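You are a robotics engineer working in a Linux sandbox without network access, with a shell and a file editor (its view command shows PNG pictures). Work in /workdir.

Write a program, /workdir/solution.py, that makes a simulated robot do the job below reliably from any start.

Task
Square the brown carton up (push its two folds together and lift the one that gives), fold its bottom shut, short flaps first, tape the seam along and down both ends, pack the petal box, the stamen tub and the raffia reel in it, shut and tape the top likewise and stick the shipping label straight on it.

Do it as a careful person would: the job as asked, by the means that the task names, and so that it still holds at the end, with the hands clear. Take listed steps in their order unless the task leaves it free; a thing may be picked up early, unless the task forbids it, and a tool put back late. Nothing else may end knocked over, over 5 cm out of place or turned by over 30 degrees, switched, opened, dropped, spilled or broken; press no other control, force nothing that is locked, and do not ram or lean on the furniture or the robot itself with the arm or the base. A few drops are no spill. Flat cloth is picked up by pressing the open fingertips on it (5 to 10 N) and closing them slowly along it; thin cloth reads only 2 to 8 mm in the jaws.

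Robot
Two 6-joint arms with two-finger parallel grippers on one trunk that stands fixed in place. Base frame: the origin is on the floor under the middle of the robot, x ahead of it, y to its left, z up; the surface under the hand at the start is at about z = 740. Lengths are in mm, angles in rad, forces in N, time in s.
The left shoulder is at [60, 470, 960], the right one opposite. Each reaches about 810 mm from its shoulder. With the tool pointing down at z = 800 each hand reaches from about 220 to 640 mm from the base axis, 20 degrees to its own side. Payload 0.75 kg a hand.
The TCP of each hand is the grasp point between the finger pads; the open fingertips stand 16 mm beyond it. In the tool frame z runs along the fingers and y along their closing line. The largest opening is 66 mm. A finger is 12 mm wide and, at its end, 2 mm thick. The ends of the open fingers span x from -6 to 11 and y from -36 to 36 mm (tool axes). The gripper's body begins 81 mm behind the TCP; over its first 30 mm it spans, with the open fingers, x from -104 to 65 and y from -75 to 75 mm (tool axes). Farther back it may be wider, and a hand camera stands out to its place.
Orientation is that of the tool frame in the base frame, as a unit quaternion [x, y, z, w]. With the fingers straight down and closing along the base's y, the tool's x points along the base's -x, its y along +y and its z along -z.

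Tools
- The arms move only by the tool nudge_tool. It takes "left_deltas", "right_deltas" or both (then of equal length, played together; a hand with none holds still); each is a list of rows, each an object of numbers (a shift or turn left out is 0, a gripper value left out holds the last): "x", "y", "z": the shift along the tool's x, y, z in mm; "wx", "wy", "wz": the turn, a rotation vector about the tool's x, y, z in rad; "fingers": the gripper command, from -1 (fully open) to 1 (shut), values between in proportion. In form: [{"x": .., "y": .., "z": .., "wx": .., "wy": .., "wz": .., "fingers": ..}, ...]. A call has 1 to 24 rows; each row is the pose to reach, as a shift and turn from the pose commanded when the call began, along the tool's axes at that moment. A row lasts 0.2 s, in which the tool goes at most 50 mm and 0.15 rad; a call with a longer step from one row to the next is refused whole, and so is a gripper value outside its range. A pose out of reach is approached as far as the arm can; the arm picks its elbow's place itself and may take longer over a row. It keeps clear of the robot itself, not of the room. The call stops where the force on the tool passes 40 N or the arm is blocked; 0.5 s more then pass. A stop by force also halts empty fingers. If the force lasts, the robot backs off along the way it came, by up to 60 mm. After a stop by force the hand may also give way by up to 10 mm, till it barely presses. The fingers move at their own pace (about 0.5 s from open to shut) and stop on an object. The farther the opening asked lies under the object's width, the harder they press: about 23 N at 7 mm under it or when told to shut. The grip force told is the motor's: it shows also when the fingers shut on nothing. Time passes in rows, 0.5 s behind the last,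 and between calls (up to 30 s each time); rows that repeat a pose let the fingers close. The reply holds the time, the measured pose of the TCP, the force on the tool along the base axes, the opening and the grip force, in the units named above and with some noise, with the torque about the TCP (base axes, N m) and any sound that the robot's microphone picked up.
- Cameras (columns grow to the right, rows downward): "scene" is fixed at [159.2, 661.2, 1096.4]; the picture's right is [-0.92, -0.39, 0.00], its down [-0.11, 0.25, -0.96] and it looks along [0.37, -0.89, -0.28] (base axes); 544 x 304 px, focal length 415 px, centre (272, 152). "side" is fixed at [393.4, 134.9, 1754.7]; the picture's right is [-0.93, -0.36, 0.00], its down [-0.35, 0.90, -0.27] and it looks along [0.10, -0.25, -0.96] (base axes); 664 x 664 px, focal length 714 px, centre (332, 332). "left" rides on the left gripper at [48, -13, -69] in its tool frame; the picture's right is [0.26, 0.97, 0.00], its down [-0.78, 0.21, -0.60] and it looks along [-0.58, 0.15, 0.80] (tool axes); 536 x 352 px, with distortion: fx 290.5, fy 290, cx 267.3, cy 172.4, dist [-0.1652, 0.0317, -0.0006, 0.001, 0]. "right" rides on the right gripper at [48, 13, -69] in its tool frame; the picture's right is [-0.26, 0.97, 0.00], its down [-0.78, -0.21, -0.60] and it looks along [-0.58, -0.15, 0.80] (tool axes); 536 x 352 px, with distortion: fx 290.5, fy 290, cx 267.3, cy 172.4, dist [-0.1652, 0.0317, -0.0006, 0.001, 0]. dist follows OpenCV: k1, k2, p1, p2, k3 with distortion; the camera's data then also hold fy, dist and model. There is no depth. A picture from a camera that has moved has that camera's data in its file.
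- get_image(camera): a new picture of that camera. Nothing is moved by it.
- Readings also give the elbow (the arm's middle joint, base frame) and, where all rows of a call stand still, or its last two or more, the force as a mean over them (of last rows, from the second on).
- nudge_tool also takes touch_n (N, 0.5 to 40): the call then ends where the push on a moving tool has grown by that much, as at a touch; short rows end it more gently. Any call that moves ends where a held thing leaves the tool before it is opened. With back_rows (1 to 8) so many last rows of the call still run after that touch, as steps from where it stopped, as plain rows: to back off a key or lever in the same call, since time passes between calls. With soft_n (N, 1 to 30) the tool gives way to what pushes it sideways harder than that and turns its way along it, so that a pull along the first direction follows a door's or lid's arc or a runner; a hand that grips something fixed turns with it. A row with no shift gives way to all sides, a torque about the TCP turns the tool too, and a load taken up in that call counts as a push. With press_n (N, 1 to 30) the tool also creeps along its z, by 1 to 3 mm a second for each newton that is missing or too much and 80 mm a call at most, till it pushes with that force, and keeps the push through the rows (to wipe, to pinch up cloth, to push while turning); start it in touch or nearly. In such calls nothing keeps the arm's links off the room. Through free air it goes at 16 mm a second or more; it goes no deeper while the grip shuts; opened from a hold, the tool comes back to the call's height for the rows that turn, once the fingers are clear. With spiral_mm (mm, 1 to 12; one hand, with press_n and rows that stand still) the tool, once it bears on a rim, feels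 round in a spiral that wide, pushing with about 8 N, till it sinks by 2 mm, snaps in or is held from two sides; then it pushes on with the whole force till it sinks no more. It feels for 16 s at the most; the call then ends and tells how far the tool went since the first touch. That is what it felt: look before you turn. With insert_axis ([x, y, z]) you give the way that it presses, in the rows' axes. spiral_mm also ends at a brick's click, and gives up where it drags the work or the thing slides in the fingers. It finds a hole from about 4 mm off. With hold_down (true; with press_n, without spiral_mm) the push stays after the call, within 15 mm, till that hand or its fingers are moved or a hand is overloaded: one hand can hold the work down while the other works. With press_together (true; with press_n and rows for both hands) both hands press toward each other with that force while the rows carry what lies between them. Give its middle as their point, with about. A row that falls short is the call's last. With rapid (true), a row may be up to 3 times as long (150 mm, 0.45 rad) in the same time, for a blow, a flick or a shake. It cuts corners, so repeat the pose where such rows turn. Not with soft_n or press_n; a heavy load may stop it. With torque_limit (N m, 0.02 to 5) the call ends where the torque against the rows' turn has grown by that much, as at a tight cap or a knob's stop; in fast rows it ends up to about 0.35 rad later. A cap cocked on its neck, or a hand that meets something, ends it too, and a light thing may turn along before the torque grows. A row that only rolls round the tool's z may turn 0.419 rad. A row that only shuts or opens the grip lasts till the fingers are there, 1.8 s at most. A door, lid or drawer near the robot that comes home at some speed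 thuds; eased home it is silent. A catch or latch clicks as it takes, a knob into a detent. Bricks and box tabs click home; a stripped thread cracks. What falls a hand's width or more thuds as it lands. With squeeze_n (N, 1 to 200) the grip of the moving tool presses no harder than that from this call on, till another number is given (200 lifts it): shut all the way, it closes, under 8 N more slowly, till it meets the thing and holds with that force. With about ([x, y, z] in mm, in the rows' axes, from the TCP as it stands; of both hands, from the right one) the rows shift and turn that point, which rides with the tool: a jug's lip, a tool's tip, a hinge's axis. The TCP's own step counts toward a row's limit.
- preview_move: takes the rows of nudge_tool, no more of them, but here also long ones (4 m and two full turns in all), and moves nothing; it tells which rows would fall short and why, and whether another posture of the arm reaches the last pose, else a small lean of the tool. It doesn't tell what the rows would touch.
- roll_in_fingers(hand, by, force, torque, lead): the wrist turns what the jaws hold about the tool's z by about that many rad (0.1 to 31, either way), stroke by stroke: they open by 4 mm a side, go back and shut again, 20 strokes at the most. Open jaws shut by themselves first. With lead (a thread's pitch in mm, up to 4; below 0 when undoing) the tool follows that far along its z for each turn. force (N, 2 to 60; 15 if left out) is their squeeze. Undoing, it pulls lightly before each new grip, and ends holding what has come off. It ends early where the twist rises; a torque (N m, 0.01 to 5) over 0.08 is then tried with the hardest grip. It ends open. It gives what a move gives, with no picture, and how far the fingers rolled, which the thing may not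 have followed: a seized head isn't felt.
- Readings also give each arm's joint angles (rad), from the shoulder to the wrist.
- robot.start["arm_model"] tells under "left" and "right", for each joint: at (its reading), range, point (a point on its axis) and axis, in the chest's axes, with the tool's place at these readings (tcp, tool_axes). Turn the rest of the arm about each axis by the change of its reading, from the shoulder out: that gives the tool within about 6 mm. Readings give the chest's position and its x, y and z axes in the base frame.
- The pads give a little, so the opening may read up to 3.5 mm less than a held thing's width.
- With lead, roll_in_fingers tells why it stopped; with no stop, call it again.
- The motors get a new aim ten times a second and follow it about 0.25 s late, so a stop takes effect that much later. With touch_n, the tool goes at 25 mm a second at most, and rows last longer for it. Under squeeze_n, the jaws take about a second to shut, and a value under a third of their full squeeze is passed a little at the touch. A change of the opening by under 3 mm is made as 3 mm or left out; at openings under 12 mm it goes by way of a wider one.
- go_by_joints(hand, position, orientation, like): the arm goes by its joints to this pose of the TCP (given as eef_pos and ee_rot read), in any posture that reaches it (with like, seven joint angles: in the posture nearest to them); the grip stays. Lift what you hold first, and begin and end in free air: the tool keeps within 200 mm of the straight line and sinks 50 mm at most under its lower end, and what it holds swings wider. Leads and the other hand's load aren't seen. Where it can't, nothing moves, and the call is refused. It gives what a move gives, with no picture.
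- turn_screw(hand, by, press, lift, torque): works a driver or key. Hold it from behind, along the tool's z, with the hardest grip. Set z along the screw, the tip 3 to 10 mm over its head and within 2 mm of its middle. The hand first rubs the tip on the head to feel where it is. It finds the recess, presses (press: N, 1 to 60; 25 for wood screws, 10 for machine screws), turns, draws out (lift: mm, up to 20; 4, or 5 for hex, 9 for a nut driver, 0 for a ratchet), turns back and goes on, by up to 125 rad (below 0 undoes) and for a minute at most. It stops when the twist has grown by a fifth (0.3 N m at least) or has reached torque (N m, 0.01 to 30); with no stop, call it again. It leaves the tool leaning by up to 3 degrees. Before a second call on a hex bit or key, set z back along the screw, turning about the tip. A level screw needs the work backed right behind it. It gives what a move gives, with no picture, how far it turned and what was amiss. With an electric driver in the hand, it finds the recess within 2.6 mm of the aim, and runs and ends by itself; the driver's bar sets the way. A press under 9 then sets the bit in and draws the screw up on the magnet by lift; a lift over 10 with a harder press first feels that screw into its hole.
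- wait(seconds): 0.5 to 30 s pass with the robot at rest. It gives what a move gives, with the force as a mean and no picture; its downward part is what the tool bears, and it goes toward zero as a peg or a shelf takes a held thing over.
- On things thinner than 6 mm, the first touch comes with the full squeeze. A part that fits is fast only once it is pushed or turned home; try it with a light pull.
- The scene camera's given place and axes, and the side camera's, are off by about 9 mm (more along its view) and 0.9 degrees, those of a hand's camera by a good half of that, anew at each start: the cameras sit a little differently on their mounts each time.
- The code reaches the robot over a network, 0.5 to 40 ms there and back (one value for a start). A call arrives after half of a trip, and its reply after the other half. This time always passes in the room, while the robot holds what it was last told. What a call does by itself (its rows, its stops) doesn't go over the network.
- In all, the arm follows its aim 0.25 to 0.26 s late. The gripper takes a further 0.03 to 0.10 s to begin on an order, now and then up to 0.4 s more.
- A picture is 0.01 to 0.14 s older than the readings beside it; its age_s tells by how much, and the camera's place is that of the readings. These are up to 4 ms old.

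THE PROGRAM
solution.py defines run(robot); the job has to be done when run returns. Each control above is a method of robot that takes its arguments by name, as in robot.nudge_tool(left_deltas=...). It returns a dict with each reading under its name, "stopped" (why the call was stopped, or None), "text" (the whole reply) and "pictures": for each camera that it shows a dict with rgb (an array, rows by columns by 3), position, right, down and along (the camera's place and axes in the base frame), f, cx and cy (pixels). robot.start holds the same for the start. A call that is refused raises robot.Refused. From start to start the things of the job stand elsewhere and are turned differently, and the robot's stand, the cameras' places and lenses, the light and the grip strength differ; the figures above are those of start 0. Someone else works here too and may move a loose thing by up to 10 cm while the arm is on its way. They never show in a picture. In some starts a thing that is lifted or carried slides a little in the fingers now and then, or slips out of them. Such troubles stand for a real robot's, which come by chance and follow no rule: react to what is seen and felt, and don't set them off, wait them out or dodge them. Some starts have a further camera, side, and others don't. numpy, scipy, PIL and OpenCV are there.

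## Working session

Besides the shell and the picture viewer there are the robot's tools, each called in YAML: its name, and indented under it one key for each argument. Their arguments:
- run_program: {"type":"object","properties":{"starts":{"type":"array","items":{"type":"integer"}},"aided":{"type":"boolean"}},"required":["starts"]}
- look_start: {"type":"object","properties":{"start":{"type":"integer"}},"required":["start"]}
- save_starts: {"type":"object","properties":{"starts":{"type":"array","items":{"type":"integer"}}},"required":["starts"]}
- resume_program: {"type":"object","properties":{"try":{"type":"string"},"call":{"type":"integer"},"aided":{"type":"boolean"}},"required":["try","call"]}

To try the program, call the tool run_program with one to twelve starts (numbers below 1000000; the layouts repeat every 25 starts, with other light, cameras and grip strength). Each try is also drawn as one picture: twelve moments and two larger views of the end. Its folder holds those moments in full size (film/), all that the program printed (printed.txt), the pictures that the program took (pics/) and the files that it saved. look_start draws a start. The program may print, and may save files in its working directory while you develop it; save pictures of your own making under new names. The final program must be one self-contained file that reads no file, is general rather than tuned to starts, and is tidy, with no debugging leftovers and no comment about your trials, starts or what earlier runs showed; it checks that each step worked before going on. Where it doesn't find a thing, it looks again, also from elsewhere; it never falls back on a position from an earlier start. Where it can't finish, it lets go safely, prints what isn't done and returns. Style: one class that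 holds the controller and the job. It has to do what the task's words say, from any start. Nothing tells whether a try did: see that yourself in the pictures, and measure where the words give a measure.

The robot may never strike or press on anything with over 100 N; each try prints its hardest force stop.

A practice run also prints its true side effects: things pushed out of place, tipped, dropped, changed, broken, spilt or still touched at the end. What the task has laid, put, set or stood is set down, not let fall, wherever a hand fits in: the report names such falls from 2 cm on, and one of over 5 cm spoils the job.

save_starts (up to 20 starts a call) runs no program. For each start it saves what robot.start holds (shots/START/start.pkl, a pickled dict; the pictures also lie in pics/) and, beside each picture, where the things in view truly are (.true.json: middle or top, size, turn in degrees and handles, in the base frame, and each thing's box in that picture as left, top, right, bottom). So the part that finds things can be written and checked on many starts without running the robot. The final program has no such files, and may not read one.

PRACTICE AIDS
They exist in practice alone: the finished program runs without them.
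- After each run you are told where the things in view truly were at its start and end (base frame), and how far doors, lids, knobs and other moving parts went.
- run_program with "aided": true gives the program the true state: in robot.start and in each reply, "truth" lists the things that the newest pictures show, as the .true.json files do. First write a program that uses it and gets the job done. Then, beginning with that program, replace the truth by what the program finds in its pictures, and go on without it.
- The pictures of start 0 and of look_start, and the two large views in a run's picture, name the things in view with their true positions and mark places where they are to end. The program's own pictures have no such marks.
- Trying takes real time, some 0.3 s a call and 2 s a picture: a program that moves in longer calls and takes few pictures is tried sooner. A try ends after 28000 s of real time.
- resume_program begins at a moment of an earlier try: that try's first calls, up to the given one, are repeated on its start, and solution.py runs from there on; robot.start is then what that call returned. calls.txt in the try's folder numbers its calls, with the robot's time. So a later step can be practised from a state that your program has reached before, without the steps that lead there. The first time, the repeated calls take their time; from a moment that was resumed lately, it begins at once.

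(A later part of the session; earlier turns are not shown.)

```bash
cd /workdir && tail -30 runs/127_start0/out.txt && cat dev/drop.py && wc -l dev/job/*.py
```

```text
calibrated [ 510.1 -192.2  -12.3    2. ] 1872 258
edge 346.0
  spot tape gun [ 666. -556.  -10.] 0.64
  seen warm [ 672.7 -560.4  -12.7] 133 46
TRACE AttributeError("Can't get local object 'main.<locals>.<lambda>'") 
   find: if self.sight(name, [self.look_at(hand, x, y, side) for side in sides], 130): 
   look_at: return self.look_from(hand, target + rz(heading(SHOULDER[hand] - target) + side) @ vec(110, 0, height), target 
   look_from: self.travel(hand, *pose) 
   save: pickle.dump(d,open(f'state{s.n}.pkl','wb'))
def main(robot):
    d=Dev(robot); d.calibrate()
    x,y=d.middle=d.lying[:2]; d.work=vec(max(d.edge+100,410),-135); d.things={'label':vec(x+110,y+290,0),'tape gun':vec(x+110,y-400,0)}; d.loose=[]
    d.sight('tape gun',d.scan('right'),330); d.box=vec(*d.work,SEAM,90,90,90,90,90)
    rng=np.random.default_rng(int(abs(x*1000))); full=d.carry_way
    for k in range(7):
        back=k%2; at=rng.uniform(1.2,2.3)
        def part(u):
            w=full(); i=int(u); (p0,R0,*_),(p1,R1,*_)=w[i],w[i+1]; s=u-i
            return p0+s*(p1-p0),R0@rotmat(s*rotvec(R0.T@R1))
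        d.carry_way=(lambda: full()[:4]) if back else (lambda: full()[:2])
        d.take_gun()
        way=([full()[2]]*(at<2) if back else [full()[2]]*(at>2))+[part(at),(*part(at+(-0.5 if back else 0.5) if at>1.5 or not back else 1.0),OPEN)]
        d.move(right=way,step=30); d.push['right']=np.zeros(3); d.anchor('right'); p=d.aim['right'][0]
        d.park('right'); d.gun_at_home=False
        vs=[d.look_at('right',p[0]+60,p[1],side) for side in (-40,40)]; t=d.truth['red tape gun']
        log('DROP',back,round(at,2),I(p),'->',I(t['centre']),t['yaw'],t['tilt'],t['n']-d.n,[v['n'] for v in vs])
        d.things['tape gun']=true_gun(d)
        if t['tilt']>15:
            d.scan('right'); [d.look_at('right',*t['centre'][:2],side) for side in (-40,40,0,80)]; d.park('right'); d.probe(); return
   278 dev/job/a_geom.py
   543 dev/job/b_core.py
   237 dev/job/c_goods.py
   141 dev/job/c_square.py
   148 dev/job/d_stand.py
   192 dev/job/e_close.py
   211 dev/job/f_tape.py
    37 dev/job/g_flip.py
    74 dev/job/h_pack.py
    88 dev/job/i_label.py
    27 dev/job/j_job.py
  1976 total
```

```bash
cd /workdir && cat dev/job/b_core.py
```

```text
# ---------------------------------------------------------------- the controller and the job

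# Joint offsets, shoulder shift, camera shift and camera turn: how far each may be off.
ERROR_SPREAD = np.r_[vec(25, 10, 10, 60, 50, 50) * 1e-3, [10.0] * 3, [5.0] * 3, [0.009] * 3]
# Camera places and spins that show those errors best.
SURVEY = {'right': [(420, -210, 1060, 10), (210, -160, 1060, 20), (230, -210, 1100, -80), (500, -500, 1050, -110),
                    (270, -420, 1040, -100), (260, -480, 1020, 90), (350, -30, 1050, -170), (530, -160, 1060, 180)],
          'left': [(220, -20, 1030, -30), (350, -70, 1060, 170), (500, 180, 1030, -110), (220, 60, 1020, 20),
                   (210, 60, 1090, 50), (470, 30, 1050, 60), (540, 140, 1080, 150), (250, 190, 1270, 120)]}
PARK = {'left': vec(300, 330, 1110), 'right': vec(300, -540, 1110)}
USUAL = vec(0, 0, 1, 0, 1, 0)
SEAM, TURNED = -20.0, 65.0
PLATFORM = np.array([(0, 0, 0, 185, 600, 0, TABLE + 95)])
FOLD_REACH, CLEAR_HEIGHT = 670.0, 1030.0
LONG_FLAP, SHORT_FLAP = {'right': 4, 'left': 6}, {1: 5, -1: 7}
# In the frame of the lying tape gun: from the table under its roll, x toward the roller.
GUN_GRIP, ROLLER, ROLLER_RADIUS, GUN_WEIGHT = vec(-92, -27.3, 27), vec(98, -61, 31), 11.5, 4.5
GUN = np.array([drum(0, 0, 53, 7, 54), block((-198, -37, 16), (-62, -17.5, 46)),
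                block((-1, -59, 7), (1, 59, 54)) @ rz(29).T + (65, -17, 0), drum(*ROLLER[:2], ROLLER_RADIUS, 7, 54)])
# Upright prisms round the gun and the label feeder: place, turn, half length, half width, rounding and height.
FIXTURES = {'tape gun': [(0, 0, 0, 0, 0, 53, 58), (-130, -27, 0, 68, 10, 0, 46), (78, -20, 20, 18, 52, 0, 54)],
            'label': [(14, 0, 0, 72, 60, 0, 76)]}
GUN_IN_HAND = frame([-cos(55), 0, -sin(55)], [-sin(55), 0, cos(55)])
# A thing's colour and solids, the upright prism round it (half length, half width, rounding, height) and the grip's height.
Form = collections.namedtuple('Form', 'colour solids prism grip')
THINGS = {'raffia reel': Form('card', np.array([drum(0, 0, 24, 0, 3), drum(0, 0, 19, 3, 48), drum(0, 0, 24, 48, 51)]), (0, 0, 24, 51), 39),
          'stamen tub': Form('white', np.array([drum(0, 0, 26.5, 0, 58)]), (0, 0, 26.5, 58), 41),
          'petal box': Form('pink', np.array([block((-60, -26, 0), (60, 26, 40))]), (60, 26, 0, 40), 28),
          'label': Form('white', np.array([block((-57, -38, 74.5), (57, 38, 75.5))]), (57, 38, 0, 75), None),
          'tape gun': Form('warm', GUN, (0, 0, 53, 54), None)}
TOPPLED = {name: Form(colour, (solids - height / 2 * UP) @ ry(90).T + radius * UP, (height / 2, radius, 0, 2 * radius), radius + 3)
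           for name, (colour, solids, (_, _, radius, height), grip) in THINGS.items() if radius and grip}
GOODS = ('raffia reel', 'stamen tub', 'petal box')
# Where each of the goods goes: along the seam, across it, and the right hand's azimuth and tilts.
SLOTS = {'raffia reel': (75, 33, 48, (33,)), 'stamen tub': (74, -33, -42, (34,)), 'petal box': (-22, 0, 0, (8, 16, 0))}
LABEL_PLACE = vec(-15, 42, CARD / 2)
LEFT_TILTS = (15, 30, 0, 45, -20)
SCANS = {'left': [(-60, 170), (-60, 370), (80, 370), (80, 190)], 'right': [(0, -330), (0, -480), (110, -400)]}
HAND_BALLS = np.array([(x, side * y, z, radius) for side in (-1, 1) for x, y, z, radius in (
    (2, 35, 10, 7), (0, 38, -10, 9), (-2, 43, -35, 14), (-4, 48, -60, 19), (-2, 56, -92, 24), (-2, 20, -92, 24), (47, 13, -80, 25))]
    + [(-45, 0, -103, 26), (-82, 0, -103, 28), (0, 0, -130, 34), (0, 0, -170, 34), (0, 0, -205, 34)], float)
BOX_VIEWS = {'left': [vec(-150, 190, 360), vec(10, 320, 270)], 'right': [vec(-140, -130, 370), vec(30, -300, 280)]}


class CartonPacker:
    """Holds the arms' controller, the vision and the steps of the job."""

    def __init__(self, robot):
        self.robot = robot
        self.reading = dict(robot.start)
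        self.error = {hand: np.zeros(15) for hand in HANDS}
        self.slack = {hand: np.zeros(6) for hand in HANDS}
        self.push = {hand: np.zeros(3) for hand in HANDS}
        self.grip = {hand: OPEN for hand in HANDS}
        self.table_tone = {hand: vec(-0.07, 0.0) for hand in HANDS}
        self.joints, self.aim, self.command, self.pinch, self.things = {}, {}, {}, {}, {}
        self.loose, self.forms, self.handled, self.edge = list(GOODS), dict(THINGS), set(), 0.0
        self.lying, self.box, self.rim = np.zeros(4), None, TABLE + FLAP + 2 * HINGE[0]
        self.gun_home, self.gun_at_home, self.ripped = None, True, False
        self.anchor(*HANDS)

    # ------------------------------------------------------------ moving

    def call(self, name, **arguments):
        try:
            reply = getattr(self.robot, name)(**arguments)
        except self.robot.Refused as why:
            raise RuntimeError(f'the robot refused a move ({why})') from why
        self.reading.update(reply)
        self.ripped |= bool(re.search(r'^heard.*rip', reply['text'], re.MULTILINE))
        return reply

    def read_joints(self, hand):
        return np.delete(np.asarray(self.reading[hand + '_joint angles'], float), 2)

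    def place_of(self, hand, q):
        p, R = forward(hand, q)
        return p + self.error[hand][6:9], R

    def pose(self, hand):
        """Where the tool truly is."""
        return self.place_of(hand, self.read_joints(hand) + self.error[hand][:6])

    def lag(self, hand):
        """How far a hand stays above its aim."""
        return self.pose(hand)[0][2] - self.aim[hand][0][2]

    def force(self, hand):
        return np.asarray(self.reading[hand + '_wrist_force'], float)

    def opening(self, hand):
        return self.reading[hand + '_gripper_width']

    def holds(self, hand, thinnest=15.0):
        return self.grip[hand] == SHUT and self.opening(hand) > thinnest

    def tape_ran(self):
        """Whether tape has been heard to leave its roll since this was last asked."""
        ripped, self.ripped = self.ripped, False
        return ripped

    def solve(self, hand, p, R, near=None, margin=0.01):
        """The true joint angles for a pose; None if it is out of reach."""
        q = inverse(hand, p - self.error[hand][6:9], R, self.joints[hand] if near is None else near)
        if q is not None:
            read = q - self.error[hand][:6]
            if (read > LOWEST + margin).all() and (read < HIGHEST - margin).all():
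                return q
        return None

    def ease(self, hand, poses, near):
        """How far (rad) a way through poses keeps from the joints' limits, a straight wrist and the robot's own body."""
        least, q = np.inf, near
        for (p0, R0, *_), (p1, R1, *_) in zip(poses, poses[1:] or poses):
            for share in np.linspace(0, 1, 6):
                p, R = p0 + share * (p1 - p0), R0 @ rotmat(share * rotvec(R0.T @ R1))
                before, q = q, self.solve(hand, p, R, q)
                if q is None or (least < np.inf and np.abs(q - before).max() > 1.5):
                    return -1.0
                wrist = p - HAND_LENGTH * R[:, 2]
                least = min(least, (q - LOWEST).min(), (HIGHEST - q).min(), abs(q[4]), q[2] - 0.35,
                            max(wrist[0] - 50, abs(wrist[1]) - 100) / 150)
        return least

    def easiest(self, hand, ways, enough=0.4):
        """The first of several ways that the arm follows with ease, else the best, and the posture to begin it in."""
        best = (0.0, None, None)
        for way in ways:
            for near in (USUAL, USUAL * vec(1, 1, 1, 1, -1, 1) + vec(0, 0, 0, 1, 0, -1), USUAL * vec(1, 1, 1, 1, -1, 1) - vec(0, 0, 0, 1, 0, -1)):
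                ease = min(self.ease(hand, way, near), enough)
                if ease > best[0]:
                    best = ease, way, self.solve(hand, *way[0][:2], near)
                if ease == enough:
                    return best[1:]
        if best[1] is None:
            raise RuntimeError(f'a place is out of the {hand} arm\'s reach')
        return best[1:]

    def order(self, hand, q, slack):
        """The joint command under which the arm comes to rest at the true angles q."""
        asked = q - self.error[hand][:6] + FRICTION_BAND * slack - droop(hand, q, self.push[hand])
        return np.clip(asked, LOWEST + 0.003, HIGHEST - 0.003)

    def anchor(self, *hands):
        """Takes the measured pose of a hand in free air as its aim, which clears any drift."""
        for hand in hands:
            self.joints[hand] = self.read_joints(hand) + self.error[hand][:6]
            self.aim[hand] = self.pose(hand)
            self.command[hand] = forward(hand, self.order(hand, self.joints[hand], self.slack[hand]))

    def detour(self, hand, goal):
        """Joint stations to a goal; the arm rears on its way if the hand would pass close over something."""
        start, prisms = self.joints[hand], self.prisms()

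        def room(q):
            p, R = self.place_of(hand, q)
            load = [(*(p + 15 * R[:, 2]), 35)] * self.holds(hand)
            return self.room(np.vstack([self.arm_balls(hand, p, R), *load]), prisms)

        enough = min(30, room(start) - 3, room(goal) - 3)
        for rear in (0, 0.15, 0.3, 0.45):
            middle = (start + goal) / 2 - vec(0, rear, 0, 0, 0, 0)
            if min(map(room, np.r_[np.linspace(start, middle, 7), np.linspace(middle, goal, 7)])) >= enough:
                break
        return [middle, goal] if rear else [goal]

    def travel(self, hand, p, R, near=USUAL):
        """Goes through free air by the joints."""
        goal = self.solve(hand, p, R, near)
        if goal is None:
            raise RuntimeError(f'a place is out of the {hand} arm\'s reach')
        for q in self.detour(hand, goal):
            slack = np.clip((q - self.joints[hand]) / 0.004, -1, 1)
            asked = self.order(hand, q, slack)
            place, axes = forward(hand, asked)
            reply = self.call('go_by_joints', hand=hand, position=place.tolist(), like=np.insert(asked, 2, 0).tolist(),
                              orientation=Rotation.from_matrix(axes).as_quat().tolist())
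            self.joints[hand], self.aim[hand], self.command[hand], self.slack[hand] = q, self.place_of(hand, q), (place, axes), slack
            self.check_stop(reply, hand)

    def within_reach(self, hand, p, R):
        """A pose in free air, drawn toward the shoulder as far as it takes to keep the elbow bent."""
        out = p - HAND_LENGTH * R[:, 2] - SHOULDER[hand]
        excess = np.hypot(*out[:2]) - np.sqrt(max(REACH ** 2 - out[2] ** 2, 0))
        return p - max(excess, 0) * unit(out * (1, 1, 0)), R

    def hover(self, hand, p, R, height):
        """Travels to a height over a pose."""
        self.travel(hand, *self.within_reach(hand, vec(*p[:2], height), R))

    def park(self, *hands):
        for hand in hands:
            self.travel(hand, PARK[hand], DOWN)

    def stations(self, hand, state, goal, count):
        """The states of one arm, row by row, on its way to a waypoint: place, axes and grip."""
        (p0, R0), (p, R, grip) = state['aim'], goal
        for k in range(1, count + 1):
            aim = p0 + (p - p0) * k / count, R0 @ rotmat(rotvec(R0.T @ R) * k / count)
            q = self.solve(hand, *aim, state['joints'])
            if q is None:
                raise RuntimeError(f'a place is out of the {hand} arm\'s reach')
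            slack = np.clip(state['slack'] + (q - state['joints']) / 0.004, -1, 1)
            state = dict(aim=aim, joints=q, slack=slack, grip=grip, command=forward(hand, self.order(hand, q, slack)))
            yield state

    def rows(self, ways, step, turn):
        """Cuts the hands' waypoints, which they pass together, into rows that hold both arms' states."""
        rows = [{hand: {key: getattr(self, key)[hand] for key in ('aim', 'joints', 'slack', 'grip', 'command')} for hand in HANDS}]
        for index in range(max(map(len, ways.values()))):
            goals, count = {}, 1.0
            for hand, way in ways.items():
                state = rows[-1][hand]
                goal, kept = way[index] if index < len(way) else (), (*state['aim'], state['grip'])
                goals[hand] = p, R, _ = [old if new is None else new for new, old in zip((*goal, None, None, None), kept)]
                count = max(count, np.linalg.norm(p - kept[0]) / step, np.degrees(np.linalg.norm(rotvec(kept[1].T @ R))) / turn)
            stations = [self.stations(hand, rows[-1][hand], goals[hand], int(np.ceil(count - 1e-9))) for hand in ways]
            rows += [{**rows[0], **dict(zip(ways, states))} for states in zip(*stations)]
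        return rows[1:]

    def paced(self, rows):
        """Splits the rows that are longer than the robot accepts."""
        last = dict(self.command)
        for row in rows:
            jumps = {hand: (row[hand]['command'][0] - p, rotvec(R.T @ row[hand]['command'][1])) for hand, (p, R) in last.items()}
            parts = 1 + int(max(max(np.linalg.norm(d) / 49, np.linalg.norm(w) / 0.148) for d, w in jumps.values()))
            for _ in range(parts):
                last = {hand: (p + jumps[hand][0] / parts, R @ rotmat(jumps[hand][1] / parts)) for hand, (p, R) in last.items()}
                yield {hand: {**row[hand], 'command': last[hand]} for hand in HANDS}

    def nudge(self, hands, rows, **options):
        def delta(hand, state):
            (p0, R0), (p, R) = self.command[hand], state['command']
            return dict(zip(('x', 'y', 'z', 'wx', 'wy', 'wz', 'fingers'), map(float, (*(p - p0) @ R0, *rotvec(R0.T @ R), state['grip']))))

        return self.call('nudge_tool', **{hand + '_deltas': [delta(hand, row[hand]) for row in rows] for hand in hands}, **options)

    def move(self, left=None, right=None, step=35.0, turn=7.0, **options):
        """Moves one or both hands through waypoints; a thing that parts from fingers that aren't shut is no reason to stop."""
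        ways = {hand: way if isinstance(way, list) else [way] for hand, way in zip(HANDS, (left, right)) if way is not None}
        hands, rows = set(ways), self.rows(ways, step, turn)
        while rows := list(self.paced(rows)):
            reply = self.nudge(hands, rows[:24], **options)
            parted = re.search(r'row (\d+) \((\w+) hand\): the held thing left', reply['text'])
            if parted and rows[int(parted[1]) - 1][parted[2]]['grip'] != SHUT:
                hands.add(parted[2])
                self.command.update({hand: forward(hand, self.read_joints(hand)) for hand in hands})
                del rows[:int(parted[1]) - 1]
                continue
            for hand in hands:
                for key, value in rows[:24][-1][hand].items():
                    getattr(self, key)[hand] = value
            self.check_stop(reply, *hands)
            del rows[:24]

    def check_stop(self, reply, *hands):
        if reply['stopped'] or 'out of reach' in reply['text']:
            for hand in hands:
                self.slack[hand], self.push[hand] = np.zeros(6), np.zeros(3)
            self.anchor(*hands)
            raise RuntimeError('an arm was stopped on its way')
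< truncated lines 264-282 >
...n up."""
        self.push[hand] = np.zeros(3)
        p, R = self.aim[hand]
        p = p - distance * R[:, 2]
        self.move(**{hand: [(None, None, grip)] * (0 if grip is None else 3) + [(p, R), self.within_reach(hand, p + rise * UP, R)]}, step=20)
        self.anchor(hand)

    def let_go(self, *hands):
        """After a mishap: sets down what the hands hold and takes them away."""
        for hand in hands:
            self.push[hand] = np.zeros(3)
            self.anchor(hand)
            with contextlib.suppress(RuntimeError):
                if hand == 'right' and self.holds(hand) and not self.holds(hand, 35):
                    self.move(right=(self.aim[hand][0] + 40 * UP,))
                    self.return_gun()
                elif self.holds(hand, 1):
                    self.lower(hand, self.aim[hand][0][2] - TABLE, 8)
            with contextlib.suppress(RuntimeError):
                self.back_off(hand, 75, jaws(min(self.opening(hand) + 30, 66)), max(CLEAR_HEIGHT - self.aim[hand][0][2], 20))
        for hand in hands:
            with contextlib.suppress(RuntimeError):
                self.park(hand)

    def recover(self, why, *hands):
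        print(f'Trying again because {why}.')
        log('MISHAP', why, [f.name for f in traceback.extract_tb(why.__traceback__)[1:]])
        self.probe()
        self.let_go(*hands)

    def persist(self, step, look=None, tries=4):
        """Runs a step; after a mishap the hands let go, there is a new look, and it is begun again."""
        for _ in range(tries - 1):
            try:
                return step()
            except RuntimeError as why:
                self.recover(why, *HANDS)
                if look:
                    look()
        return step()

    # ------------------------------------------------------------ seeing

    def view(self, hand):
        """A picture of a hand's camera, freed of distortion, as brightness and two colour ratios."""
        picture = self.call('get_image', camera=hand)['pictures'][hand]
        lens = np.array([[picture['f'], 0, picture['cx']], [0, picture['fy'], picture['cy']], [0, 0, 1]])
        ideal = np.array([[FOCAL, 0, CENTRE[0]], [0, FOCAL, CENTRE[1]], [0, 0, 1]])
        grid = cv2.initUndistortRectifyMap(lens, np.asarray(picture['dist']), None, ideal, CANVAS, cv2.CV_32FC1)
        rgb = cv2.remap(cv2.GaussianBlur(picture['rgb'].astype(np.float32), (0, 0), 0.7), *grid, cv2.INTER_LINEAR)
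        free = np.ones(CANVAS[::-1], np.float32)
        for wedge in FINGERS:
            cv2.fillPoly(free, [np.array(wedge, np.int32)], 0)
        free = free[:, ::int(-MIRROR[hand])] * (cv2.remap(np.ones(picture['rgb'].shape[:2], np.float32), *grid, cv2.INTER_LINEAR) > 0.99)
        light, logs = rgb.mean(2), np.log(rgb + 4)
        q = self.read_joints(hand)
        p, R = forward(hand, q)
        axes = np.column_stack([picture['right'], picture['down'], picture['along']])
        return dict(hand=hand, joints=q, mount=((picture['position'] - p) @ R, R.T @ axes), light=light,
                    tone=logs[..., ::2] - logs[..., 1:2], free=free)

    def camera(self, view, error=None):
        """The true place and axes of the camera that took a view."""
        error = self.error[view['hand']] if error is None else error
        p, R = forward(view['hand'], view['joints'] + error[:6])
        return p + error[6:9] + R @ (view['mount'][0] + error[9:12]), R @ view['mount'][1] @ rotmat(error[12:15])

    def aim_camera(self, hand, place, target, spin):
        """The tool pose that has the camera at a place with the target in the gap between the fingers."""
        R = frame(target - place, [-sin(spin), cos(spin), 0]) @ rx(-10) @ CAMERA_AXES[hand].T
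        return place - R @ CAMERA_PLACE[hand], R

    def look_from(self, hand, place, target):
        """Takes a view from a place, with the hand spun as little as its reach allows."""
        for nearer, spin in itertools.product(range(0, 300, 30), sorted(range(-90, 91, 15), key=abs)):
            at = place + nearer * unit(SHOULDER[hand] - place)
            pose = self.aim_camera(hand, at, target, heading(place - SHOULDER[hand]) + spin)
            if self.ease(hand, [pose], USUAL) > 0.1:
                break
        self.set_grip(hand, OPEN)
        self.travel(hand, *pose)
        self.call('wait', seconds=0.5)
        return self.view(hand)

    def learn_table_tone(self, views):
        """Takes the table's colour as the reference for a camera, which cancels its colour cast."""
        hand, tones = views[0]['hand'], []
        for view in views:
            x, y, _ = np.moveaxis(unproject(self.camera(view), GRID, TABLE), -1, 0)
            tone, light = view['tone'][::4, ::4], view['light'][::4, ::4]
            tones.append(tone[(view['free'][::4, ::4] > 0) & (light > 45) & (light < 140) & (x > 380) & (x < 680)
                              & (y > -650) & (y < 400) & (np.abs(tone - (-0.07, 0)).max(2) < 0.18)])
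        self.table_tone[hand] = np.median(np.concatenate(tones), 0)

    def shows(self, view, colour):
        """Per pixel, from 0 to 1, how much it has the colour of a thing."""
        red, blue = np.moveaxis(view['tone'] - self.table_tone[view['hand']], -1, 0)
        card = np.clip(np.minimum((red - blue) / 0.66, -blue / 0.3), 0, 1)
        if colour == 'table':
            return (np.hypot(red, blue) < 0.08).astype(np.float32)
        warm = {'card': card, 'warm': (red - blue) / 0.8, 'vivid': red - blue - 0.35}
        if colour in warm:
            return np.clip(warm[colour], 0, 1).astype(np.float32)
        table = (np.hypot(red, blue) < 0.05) & (view['light'] > 35) & (view['light'] < 160) & (view['free'] > 0)
        bright = view['light'] / (np.median(view['light'][table]) if table.any() else 90) - 1.2
        pale, pink = np.clip(np.minimum(bright, 2 - 2.5 * card), 0, 1), np.clip(np.minimum(red + blue - 0.07, red - 0.07) / 0.12, 0, 1)
        return (np.maximum(pink, 0.75 * pale) if colour == 'pink' else pale * (1 - pink)).astype(np.float32)

    def clear(self, view, colour):
        """The pixels that are free of the fingers and light enough to tell a colour by."""
        return view['free'] * (view['light'] > (30 if colour in ('white', 'pink', 'table') else 8))

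    def on_floor(self, camera, pixels):
        """Which pixels look past the table's near edge at the floor, which has the colour of card."""
        return unproject(camera, pixels, TABLE)[..., 0] < self.edge

    def fit(self, views, colour, scene, guess, spread, reaches):
        """Fits the outline of a model to the views; `scene(x)` gives its solids and the cameras.

        Returns the parameters, and how many outline points lie on an edge and how many don't.
        """
        guess, spread, size = np.asarray(guess, float), np.asarray(spread, float), len(guess)
        maps, x = [(self.shows(view, colour), self.clear(view, colour)) for view in views], np.zeros(size)
        for reach in reaches:
            solids, cameras = scene(guess + x * spread)
            sights, misses, in_view = [], [], 0
            for camera, (inside, clear) in zip(cameras, maps):
                marks = outline(camera, solids)
                if len(marks):
                    pixels = locate(camera, solids, marks)
                    offsets = find_edges(inside, clear, pixels, marks[:, 3:], reach)
                    beyond = pixels + 4 * marks[:, 3:]
                    in_view += np.sum((sample(clear, beyond[:, None])[:, 0] > 0.99) & (np.isfinite(offsets) | ~self.on_floor(camera, beyond)))
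                    marks = marks[np.isfinite(offsets)]
                    misses += list(offsets[np.isfinite(offsets)])
                sights.append(marks)

            def across(at):
                solids, cameras = scene(guess + at * spread)
                return np.concatenate([(locate(camera, solids, marks) * marks[:, 3:]).sum(1) for camera, marks in zip(cameras, sights)])

            here, misses, change = across(x), np.array(misses), np.zeros(size)
            slope = np.column_stack([(across(x + 0.01 * e) - here) / 0.01 for e in np.eye(size)])
            for scale in (0.6, 0.4, 0.3, 0.2, 0.2):
                weight = 0.5 / (1 + ((misses - slope @ change) / max(scale * reach, 0.8)) ** 2) ** 2 / max(reach / 6, 1)
                normal = slope.T * weight @ slope + np.eye(size)
                change = np.linalg.solve(normal, slope.T * weight @ misses - x)
            x = x + change
        hits = int(np.sum(np.abs(misses - slope @ change) < 2.5))
        return guess + x * spread, hits, max(in_view - hits, 0)

    def match(self, views, colour, model, guesses, spread):
        """Slides and turns a model till it covers the colour best, then fits its outline."""
        cameras = [self.camera(view) for view in views]
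        evidence = [((2 * self.shows(view, colour) - 1) * self.clear(view, colour))[::4, ::4] for view in views]
        for seen, camera in zip(evidence, cameras):
            seen[self.on_floor(camera, GRID) & (seen > 0)] = 0

        def cover(x):
            solids = model(x)
            return sum(seen[silhouette(camera, solids)].sum() for seen, camera in zip(evidence, cameras))

        def climb(x):
            for strides in np.multiply.outer((1.5, 0.7, 0.3), np.diag(spread)[:3]):
                for _ in range(8):
                    x, before = max([x, *(x + strides), *(x - strides)], key=cover), x
                    if x is before:
                        break
            return x

        guesses = np.array(guesses, float, ndmin=2)
        fits = [self.fit(views, colour, lambda at: (model(at), cameras), x, spread, (25, 18, 12, 8, 5, 4))
                for x in (max(map(climb, guesses), key=cover), max(guesses, key=cover))]
        x, hits, misses = max(fits, key=lambda fit: fit[1] - fit[2] / 2)
        log('  seen', colour, x, hits, misses)
        return x, hits, misses

    def measure(self, views, colour, model, guesses, spread, least=0.6):
        """The parameters of a model that matches the views; None if its outline has under `least` hits for a miss."""
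        x, hits, misses = self.match(views, colour, model, guesses, spread)
        return x if hits > least * misses and hits > 15 else None

    def unmoved(self, hands, colour, model, last, spread):
        """A last look from where the hands are; tells whether a thing is still where it was measured."""
        at = self.measure([self.view(hand) for hand in hands], colour, model, last, spread)
        log(' last look', colour, None if at is None else at - last)
        return at is not None and np.linalg.norm((at - last)[:2]) < 14 and abs(at[2] - last[2]) < 5

    def plan_view(self, views, colour, height):
        """The views laid onto a level plane: a grid of places, and the colour's share there (nan where unseen)."""
        grid = np.stack([*np.meshgrid(np.arange(150, 800, CELL), np.arange(-800, 600, CELL), indexing='ij')], -1)
        points = np.concatenate([grid, np.full_like(grid[..., :1], height)], -1)
        total, count = 0, 0
        for view in views:
            pixels = project(self.camera(view), points)
            seen = sample(self.clear(view, colour), pixels) > 0.99
            total, count = total + seen * sample(self.shows(view, colour), pixels), count + seen
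        return grid, np.where(count > 0, total / np.maximum(count, 1), np.nan)

    def spot(self, views, colour, solids, height, yaws, where):
        """The place and turn, among those `where` allows, at which a shape has its colour with none round it, and how well."""
        grid, share = self.plan_view(views, colour, TABLE + height)
        evidence, best = np.nan_to_num(2 * share - 1).astype(np.float32), (-np.inf,)
        reach = int(np.hypot(solids[..., 0], solids[..., 1]).max() / CELL) + 8
        for yaw in yaws:
            inside = np.zeros((2 * reach + 1,) * 2, np.uint8)
            for corners in np.round(16 * ((solids @ rz(yaw).T)[..., 1::-1] / CELL + reach)).astype(np.int32):
                cv2.fillConvexPoly(inside, cv2.convexHull(corners), 1, shift=4)
            ring = cv2.dilate(inside, cv2.getStructuringElement(cv2.MORPH_ELLIPSE, (11, 11))) - inside
            score = cv2.filter2D(evidence, -1, (inside / inside.sum() - ring / ring.sum()).astype(np.float32) / 2, borderType=cv2.BORDER_CONSTANT)
            score[~where(*np.moveaxis(grid, -1, 0))] = -np.inf
            if score.max() > best[0]:
                best = score.max(), np.r_[grid.reshape(-1, 2)[score.argmax()], yaw]
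        return best[::-1]

    def spot_flat_carton(self, views):
        half = vec(HINGE[0] + FLAP, (LENGTH + WIDTH) / 2, 0)
        (x, y, yaw), _ = self.spot(views, 'card', block(-half, half)[None], 10, range(-45, 46, 5), lambda x, y: x > 330)
        return vec(x, y, yaw) + rz(yaw)[:, 1] * WIDTH / 2

    def calibrate(self):
        """Finds the flat carton and, from many views of it, each arm's joint offsets and camera mount."""
        self.park('left')
        views = []
        for place in (vec(250, -150, 1200), vec(250, -350, 1200)):
            self.travel('right', *self.aim_camera('right', place, vec(480, place[1], TABLE), 0))
            views.append(self.view('right'))
        self.learn_table_tone(views)
        rough = self.spot_flat_carton(views)
        middle, _ = lying_pose(*rough, 2)
        for hand, stations in SURVEY.items():
            for *place, spin in stations:
                pose = self.aim_camera(hand, vec(*place), middle, spin)
                if self.ease(hand, [pose], USUAL) > 0.05:
                    self.travel(hand, *pose)
                    self.call('wait', seconds=0.5)
                    views.append(self.view(hand))
            self.park(hand)
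            self.learn_table_tone([view for view in views if view['hand'] == hand])
        self.learn_errors(views, rough)
        self.find_edge(views)

    def find_edge(self, views):
        """Finds the table's near edge, which runs along y."""
        grid, share = self.plan_view(views, 'table', TABLE)
        table = np.nan_to_num(share[:75, 75:275]).mean(1)
        self.edge = grid[4 + np.convolve(table, [1, 1, 1, 1, -1, -1, -1, -1], 'valid').argmax(), 0, 0]
        log('edge', self.edge)

    def learn_errors(self, views, rough):
        def scene(x):
            errors = dict(zip(HANDS, (x[:15], x[15:30])))
            return lying_solids((*x[30:], 2)), [self.camera(view, errors[view['hand']]) for view in views]

        x, hits, misses = self.fit(views, 'card', scene, np.r_[np.zeros(30), rough], np.r_[ERROR_SPREAD, ERROR_SPREAD, 50, 50, 10],
                                   (50, 50, 35, 25, 16, 10, 6, 4, 3, 3))
        self.error = dict(zip(HANDS, (x[:15], x[15:30])))
        self.anchor(*HANDS)
        self.lying = np.r_[x[30:], 2.0]
        log('calibrated', self.lying, hits, misses)
        if hits < misses:
            raise RuntimeError('the flat carton is not to be found')
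```

```bash
cd /workdir && sed -n 260,286p dev/job/b_core.py && cat dev/job/f_tape.py
```

```text
            for hand in hands:
                self.slack[hand], self.push[hand] = np.zeros(6), np.zeros(3)
            self.anchor(*hands)
            raise RuntimeError('an arm was stopped on its way')

    def both(self, way, **options):
        self.move(**{hand: [poses[hand] for poses in way] for hand in HANDS}, **options)

    def set_grip(self, hand, grip, squeeze=FIRM):
        if grip != self.grip[hand]:
            self.move(**{hand: [(None, None, grip)] * 3}, squeeze_n=squeeze)

    def settle(self, within, **goals):
        """Moves through free air and makes up for what the soft joints fall short by."""
        self.move(**goals, step=10)
        for _ in range(4):
            self.anchor(*goals)
            if all(np.linalg.norm(self.aim[hand][0] - goal[0]) < within for hand, goal in goals.items()):
                return
            self.move(**goals, step=10)

    def back_off(self, hand, distance, grip=None, rise=0.0):
        """Lets go and draws the hand back along its fingers, then up."""
        self.push[hand] = np.zeros(3)
        p, R = self.aim[hand]
        p = p - distance * R[:, 2]
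        self.move(**{hand: [(None, None, grip)] * (0 if grip is None else 3) + [(p, R), self.within_reach(hand, p + rise * UP, R)]}, step=20)

    # ------------------------------------------------------------ taping

    def gun_grip(self, pitch=0.0, rise=0.0):
        """The right hand's pose at the handle of the gun where it lies."""
        return placed(GUN_GRIP + rise * UP, *self.gun), rz(self.gun[2]) @ ry(pitch) @ GUN_IN_HAND.T

    @staticmethod
    def held_gun(points, hold):
        """Points of the gun from the TCP, in the gun's nominal axes; `hold` tells how far it has slid and pivoted."""
        return (points - GUN_GRIP) @ ry(hold[3]).T + hold[:3]

    def roller_at(self, x, z, lean, y=0.0):
        """The right hand's pose that has the roller at a place on the carton, the handle leaning toward its near end.

        The gun is canted a little, which keeps the handle's end resting on the hand.
        """
        axes = rx(10) @ frame([0, -1, 0], [sin(lean), 0, -cos(lean)])
        return self.on_box(vec(x, y, z) - axes @ self.held_gun(ROLLER, self.hold), axes @ GUN_IN_HAND.T)

    def carry_way(self):
        """The way of the gun from its place on the table to over the carton."""
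        def hanging(place, share, pitch):
            return place, rz(self.gun[2] + share * (self.box[2] - 90 - self.gun[2])) @ ry(pitch) @ GUN_IN_HAND.T

        return [self.gun_grip(24, 90), self.gun_grip(38, 190), hanging(vec(440, -490, 1010), 0.45, 50),
                hanging(vec(460, -450, self.rim + 160), 0.9, 68), self.roller_at(100, 45, 12, -130)]

    def take_gun(self):
        """The right hand takes the gun by its handle and brings it over the carton."""
        for attempt in range(3):
            self.find('right', 'tape gun')
            self.gun = self.things['tape gun']
            p, R = self.gun_grip(22)
            self.travel('right', p + 110 * UP, R)
            if self.unmoved(['right'], 'warm', lambda at: placed(GUN, *at), self.gun, (10, 10, 5)):
                break
        if self.gun_home is None or (self.gun_at_home and np.linalg.norm(self.gun - self.gun_home) > 25):
            self.gun_home = self.gun
        self.settle(1.5, right=(p + 45 * UP, R, OPEN))
        self.move(right=(p, R), step=15)
        self.set_grip('right', SHUT)
        self.hold, self.gun_at_home = vec(13, 0, 0, 0), False
        if self.holds('right'):
            self.push['right'] = GUN_WEIGHT * UP
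            self.move(right=self.carry_way(), step=30)
        if not self.holds('right'):
            raise RuntimeError('the tape gun is not in the fingers')

    def sight_gun(self):
        """Measures with the left camera how the gun has settled in the jaws."""
        p, R = self.pose('right')
        hold = self.measure([self.view('left')], 'vivid', lambda at: p + self.held_gun(GUN, at) @ (R @ GUN_IN_HAND).T, self.hold, (6, 3, 4, 3))
        if hold is not None and (np.abs(hold - (12, -4, 0, 2)) < (14, 12, 13, 8)).all():
            self.hold = hold

    def roll_to(self, x, z, lean, step, y=2.0):
        """Moves the roller along the seam, making up for how far the arm trails to one side; tells whether tape ran."""
        trail = (self.aim['right'][0] - self.pose('right')[0]) @ rz(self.box[2])[:, 1]
        self.move(right=self.roller_at(x, z, lean, y + np.clip(trail, -8, 8)), step=step)
        return self.tape_ran()

    def tape_seam(self):
        """Rolls the tape on from the middle of the seam to its far end; tells whether it was heard to run all the way.

        Where it falls silent, the roller goes back and bears down harder or a little to one side.
        """
        top, taped, self.ripped = CARD / 2 + ROLLER_RADIUS + 2, -34, False
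        self.settle(2, right=self.roller_at(-12, top + 14, 12))
        self.sight_gun()
        self.gprobe()
        for depth, y in ((0, 2), (3, 2), (6, 2), (6, 9), (6, -5), (9, 2), (9, 9), (9, -5), (12, 2)):
            self.settle(2, right=self.roller_at(max(taped, -12), top + 8, 12, y))
            self.push['right'] = (GUN_WEIGHT - 9) * UP
            for x in range(max(taped, -12), 121, 11):
                if self.roll_to(x, top - depth, 12, 6, y):
                    taped = x
                elif x - taped >= 33:
                    break
                if x in (-12, 32, 98):
                    self.sight_gun()
            self.gprobe()
            log(' taped', depth, y, taped)
            self.push['right'] = GUN_WEIGHT * UP
            if taped >= 98:
                return True
            self.move(right=self.roller_at(x, top + 10, 12, y), step=8)
        return False

    def tape_wall(self):
        """Hooks the roller over the far end and draws it against the wall, harder and harder as the gun gives way.

        The gun twists in the jaws, which pries them open; the hand leans less by as much, to keep the roll off the rim.
        Returns on how many of the three stretches the tape was heard to run.
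        """
        wall, depth, runs = END + CARD / 2 + ROLLER_RADIUS, 17, 0
        self.move(right=self.roller_at(wall + 14, 22, 18), step=12)
        self.settle(2, right=self.roller_at(wall + 14, -6, 18, 2))
        snug, self.ripped = self.opening('right'), False
        for z, lean in ((-6, 18), (-25, 10), (-44, 6)):
            for _ in range(5):
                twist = 3.4 * (self.opening('right') - snug)
                depth += 8 * (twist < 12)
                ran = self.roll_to(wall - depth, z, max(lean - twist, -6), 10)
                self.gprobe()
                if ran:
                    runs += 1
                    break
        self.move(right=[self.roller_at(wall + 5, -40, 8), self.roller_at(wall + 5, 45, 12, -40)], step=15)
        log(' wall', runs, depth)
        return runs

    def return_gun(self):
        self.gun = self.gun_home - self.hold[0] * rz(self.gun_home[2])[:, 0]
        way = self.carry_way()
        nearest = np.argmin([np.linalg.norm(p - self.aim['right'][0]) for p, *_ in way])
        self.move(right=way[nearest::-1], step=30)
        self.push['right'] = np.zeros(3)
        self.move(right=self.gun_grip(22, 2), step=12)
        self.back_off('right', 0, OPEN, 120)
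        self.gun_at_home = True

    def tape_half(self):
        """Tapes from the middle of the seam down its far end, with a fresh grip on the gun if one pass won't do."""
        seam, wall = False, 0
        for attempt in range(4):
            try:
                self.take_gun()
                if seam:
                    self.settle(2, right=self.roller_at(90, 30, 12))
                    self.sight_gun()
                seam = seam or self.tape_seam()
                wall = max(wall, self.tape_wall())
                self.return_gun()
            except RuntimeError as why:
                self.recover(why, 'right')
            if seam and self.gun_at_home and wall >= 3 - min(attempt, 1):
                return
        raise RuntimeError('the tape does not stick')

    def stroke(self, normal, turn, place):
        """The way of shut fingertips that clamp two opposite walls and slide the carton round.

        The left one's wall faces `normal` at first. Each station holds both hands' poses and the way that wall faces.
        """
        half = (END if abs(wrap(normal - self.box[2], 180)) < 45 else SIDE) + CARD / 2
        shares = np.linspace(0, 1, 3 + int(abs(turn) / 20))
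        for share, gap, z in [(0, 30, 80), (0, 26, 20), (0, 20, -25), *[(share, 3, -25) for share in shares], (1, 22, -25), (1, 30, 80)]:
            facing, middle = normal + share * turn, vec(*(self.box[:2] + share * (place - self.box[:2])), self.rim + z)
            axes = {'left': tool(-50 - facing / 4, np.interp(facing, (50, 85), (54, 46))), 'right': tool(50 + facing / 4, 42)}
            out = rz(facing)[:, 0]
            yield {hand: (*by_tip(middle - MIRROR[hand] * (half + gap) * out, axes[hand]), SHUT) for hand in HANDS}, out

    def shove(self, stroke):
        way = [poses for poses, _ in stroke]
        for hand in HANDS:
            self.travel(hand, *way[0][hand][:2])
        self.move(**way[1])
        self.settle(3, **way[2])
        for poses, out in stroke[3:-2]:
            self.push = {hand: MIRROR[hand] * 10 * out for hand in HANDS}
            self.move(**poses, step=12)
        self.probe()
        self.push = {hand: np.zeros(3) for hand in HANDS}
        self.both(way[-2:], step=15)
        self.anchor(*HANDS)
        self.park('left')

    def place_box(self, place, yaw):
        """Brings the shut carton to a place and a heading, by strokes as long as the arms can follow."""
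        for _ in range(9):
            turn = yaw - self.box[2]
            if abs(turn) < 5 and np.linalg.norm(place - self.box[:2]) < 15:
                return
            choices = [(normal, np.clip(normal + share * turn, 46, 162) - normal) for share in np.linspace(1, 0, 19)
                       for normal in 40 + (self.box[2] - 40) % 90 + vec(0, 90) if normal < 165]
            for normal, by in sorted(choices, key=lambda choice: abs(turn - choice[1])):
                stroke = list(self.stroke(normal, by, place))
                if all(self.ease(hand, [poses[hand] for poses, _ in stroke], USUAL) > 0.08 for hand in HANDS):
                    break
            else:
                raise RuntimeError('the carton is out of reach')
            log(' stroke', round(normal), round(by))
            try:
                self.shove(stroke)
                self.box[:3] = *place, self.box[2] + by
            except RuntimeError as why:
                self.recover(why, *HANDS)
            self.find_box('right')
        raise RuntimeError('the carton does not stay where it is slid')

    def hold_seam(self):
        """The left hand presses on the near end of the seam."""
        p, R, grip = self.astride(29, 6, 0, 1, 56)
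        self.travel('left', p + 80 * UP, R)
        self.settle(2, left=(p + 20 * UP, R, grip))
        self.bear('left', -24 * UP)
        self.move(left=(p, R), step=8)

    def tape(self):
        """Tapes the seam from its middle and down the far end, turns the carton round and does the other half."""
        self.find_box('right')
        self.tape_half()
        self.back_off('left', 30, None, 90)
        self.box[2] -= 180
        self.place_box(self.work, SEAM)
        self.hold_seam()
        self.tape_half()
        self.back_off('left', 30, None, 90)
        self.park('left')
        self.find_box('right')
```

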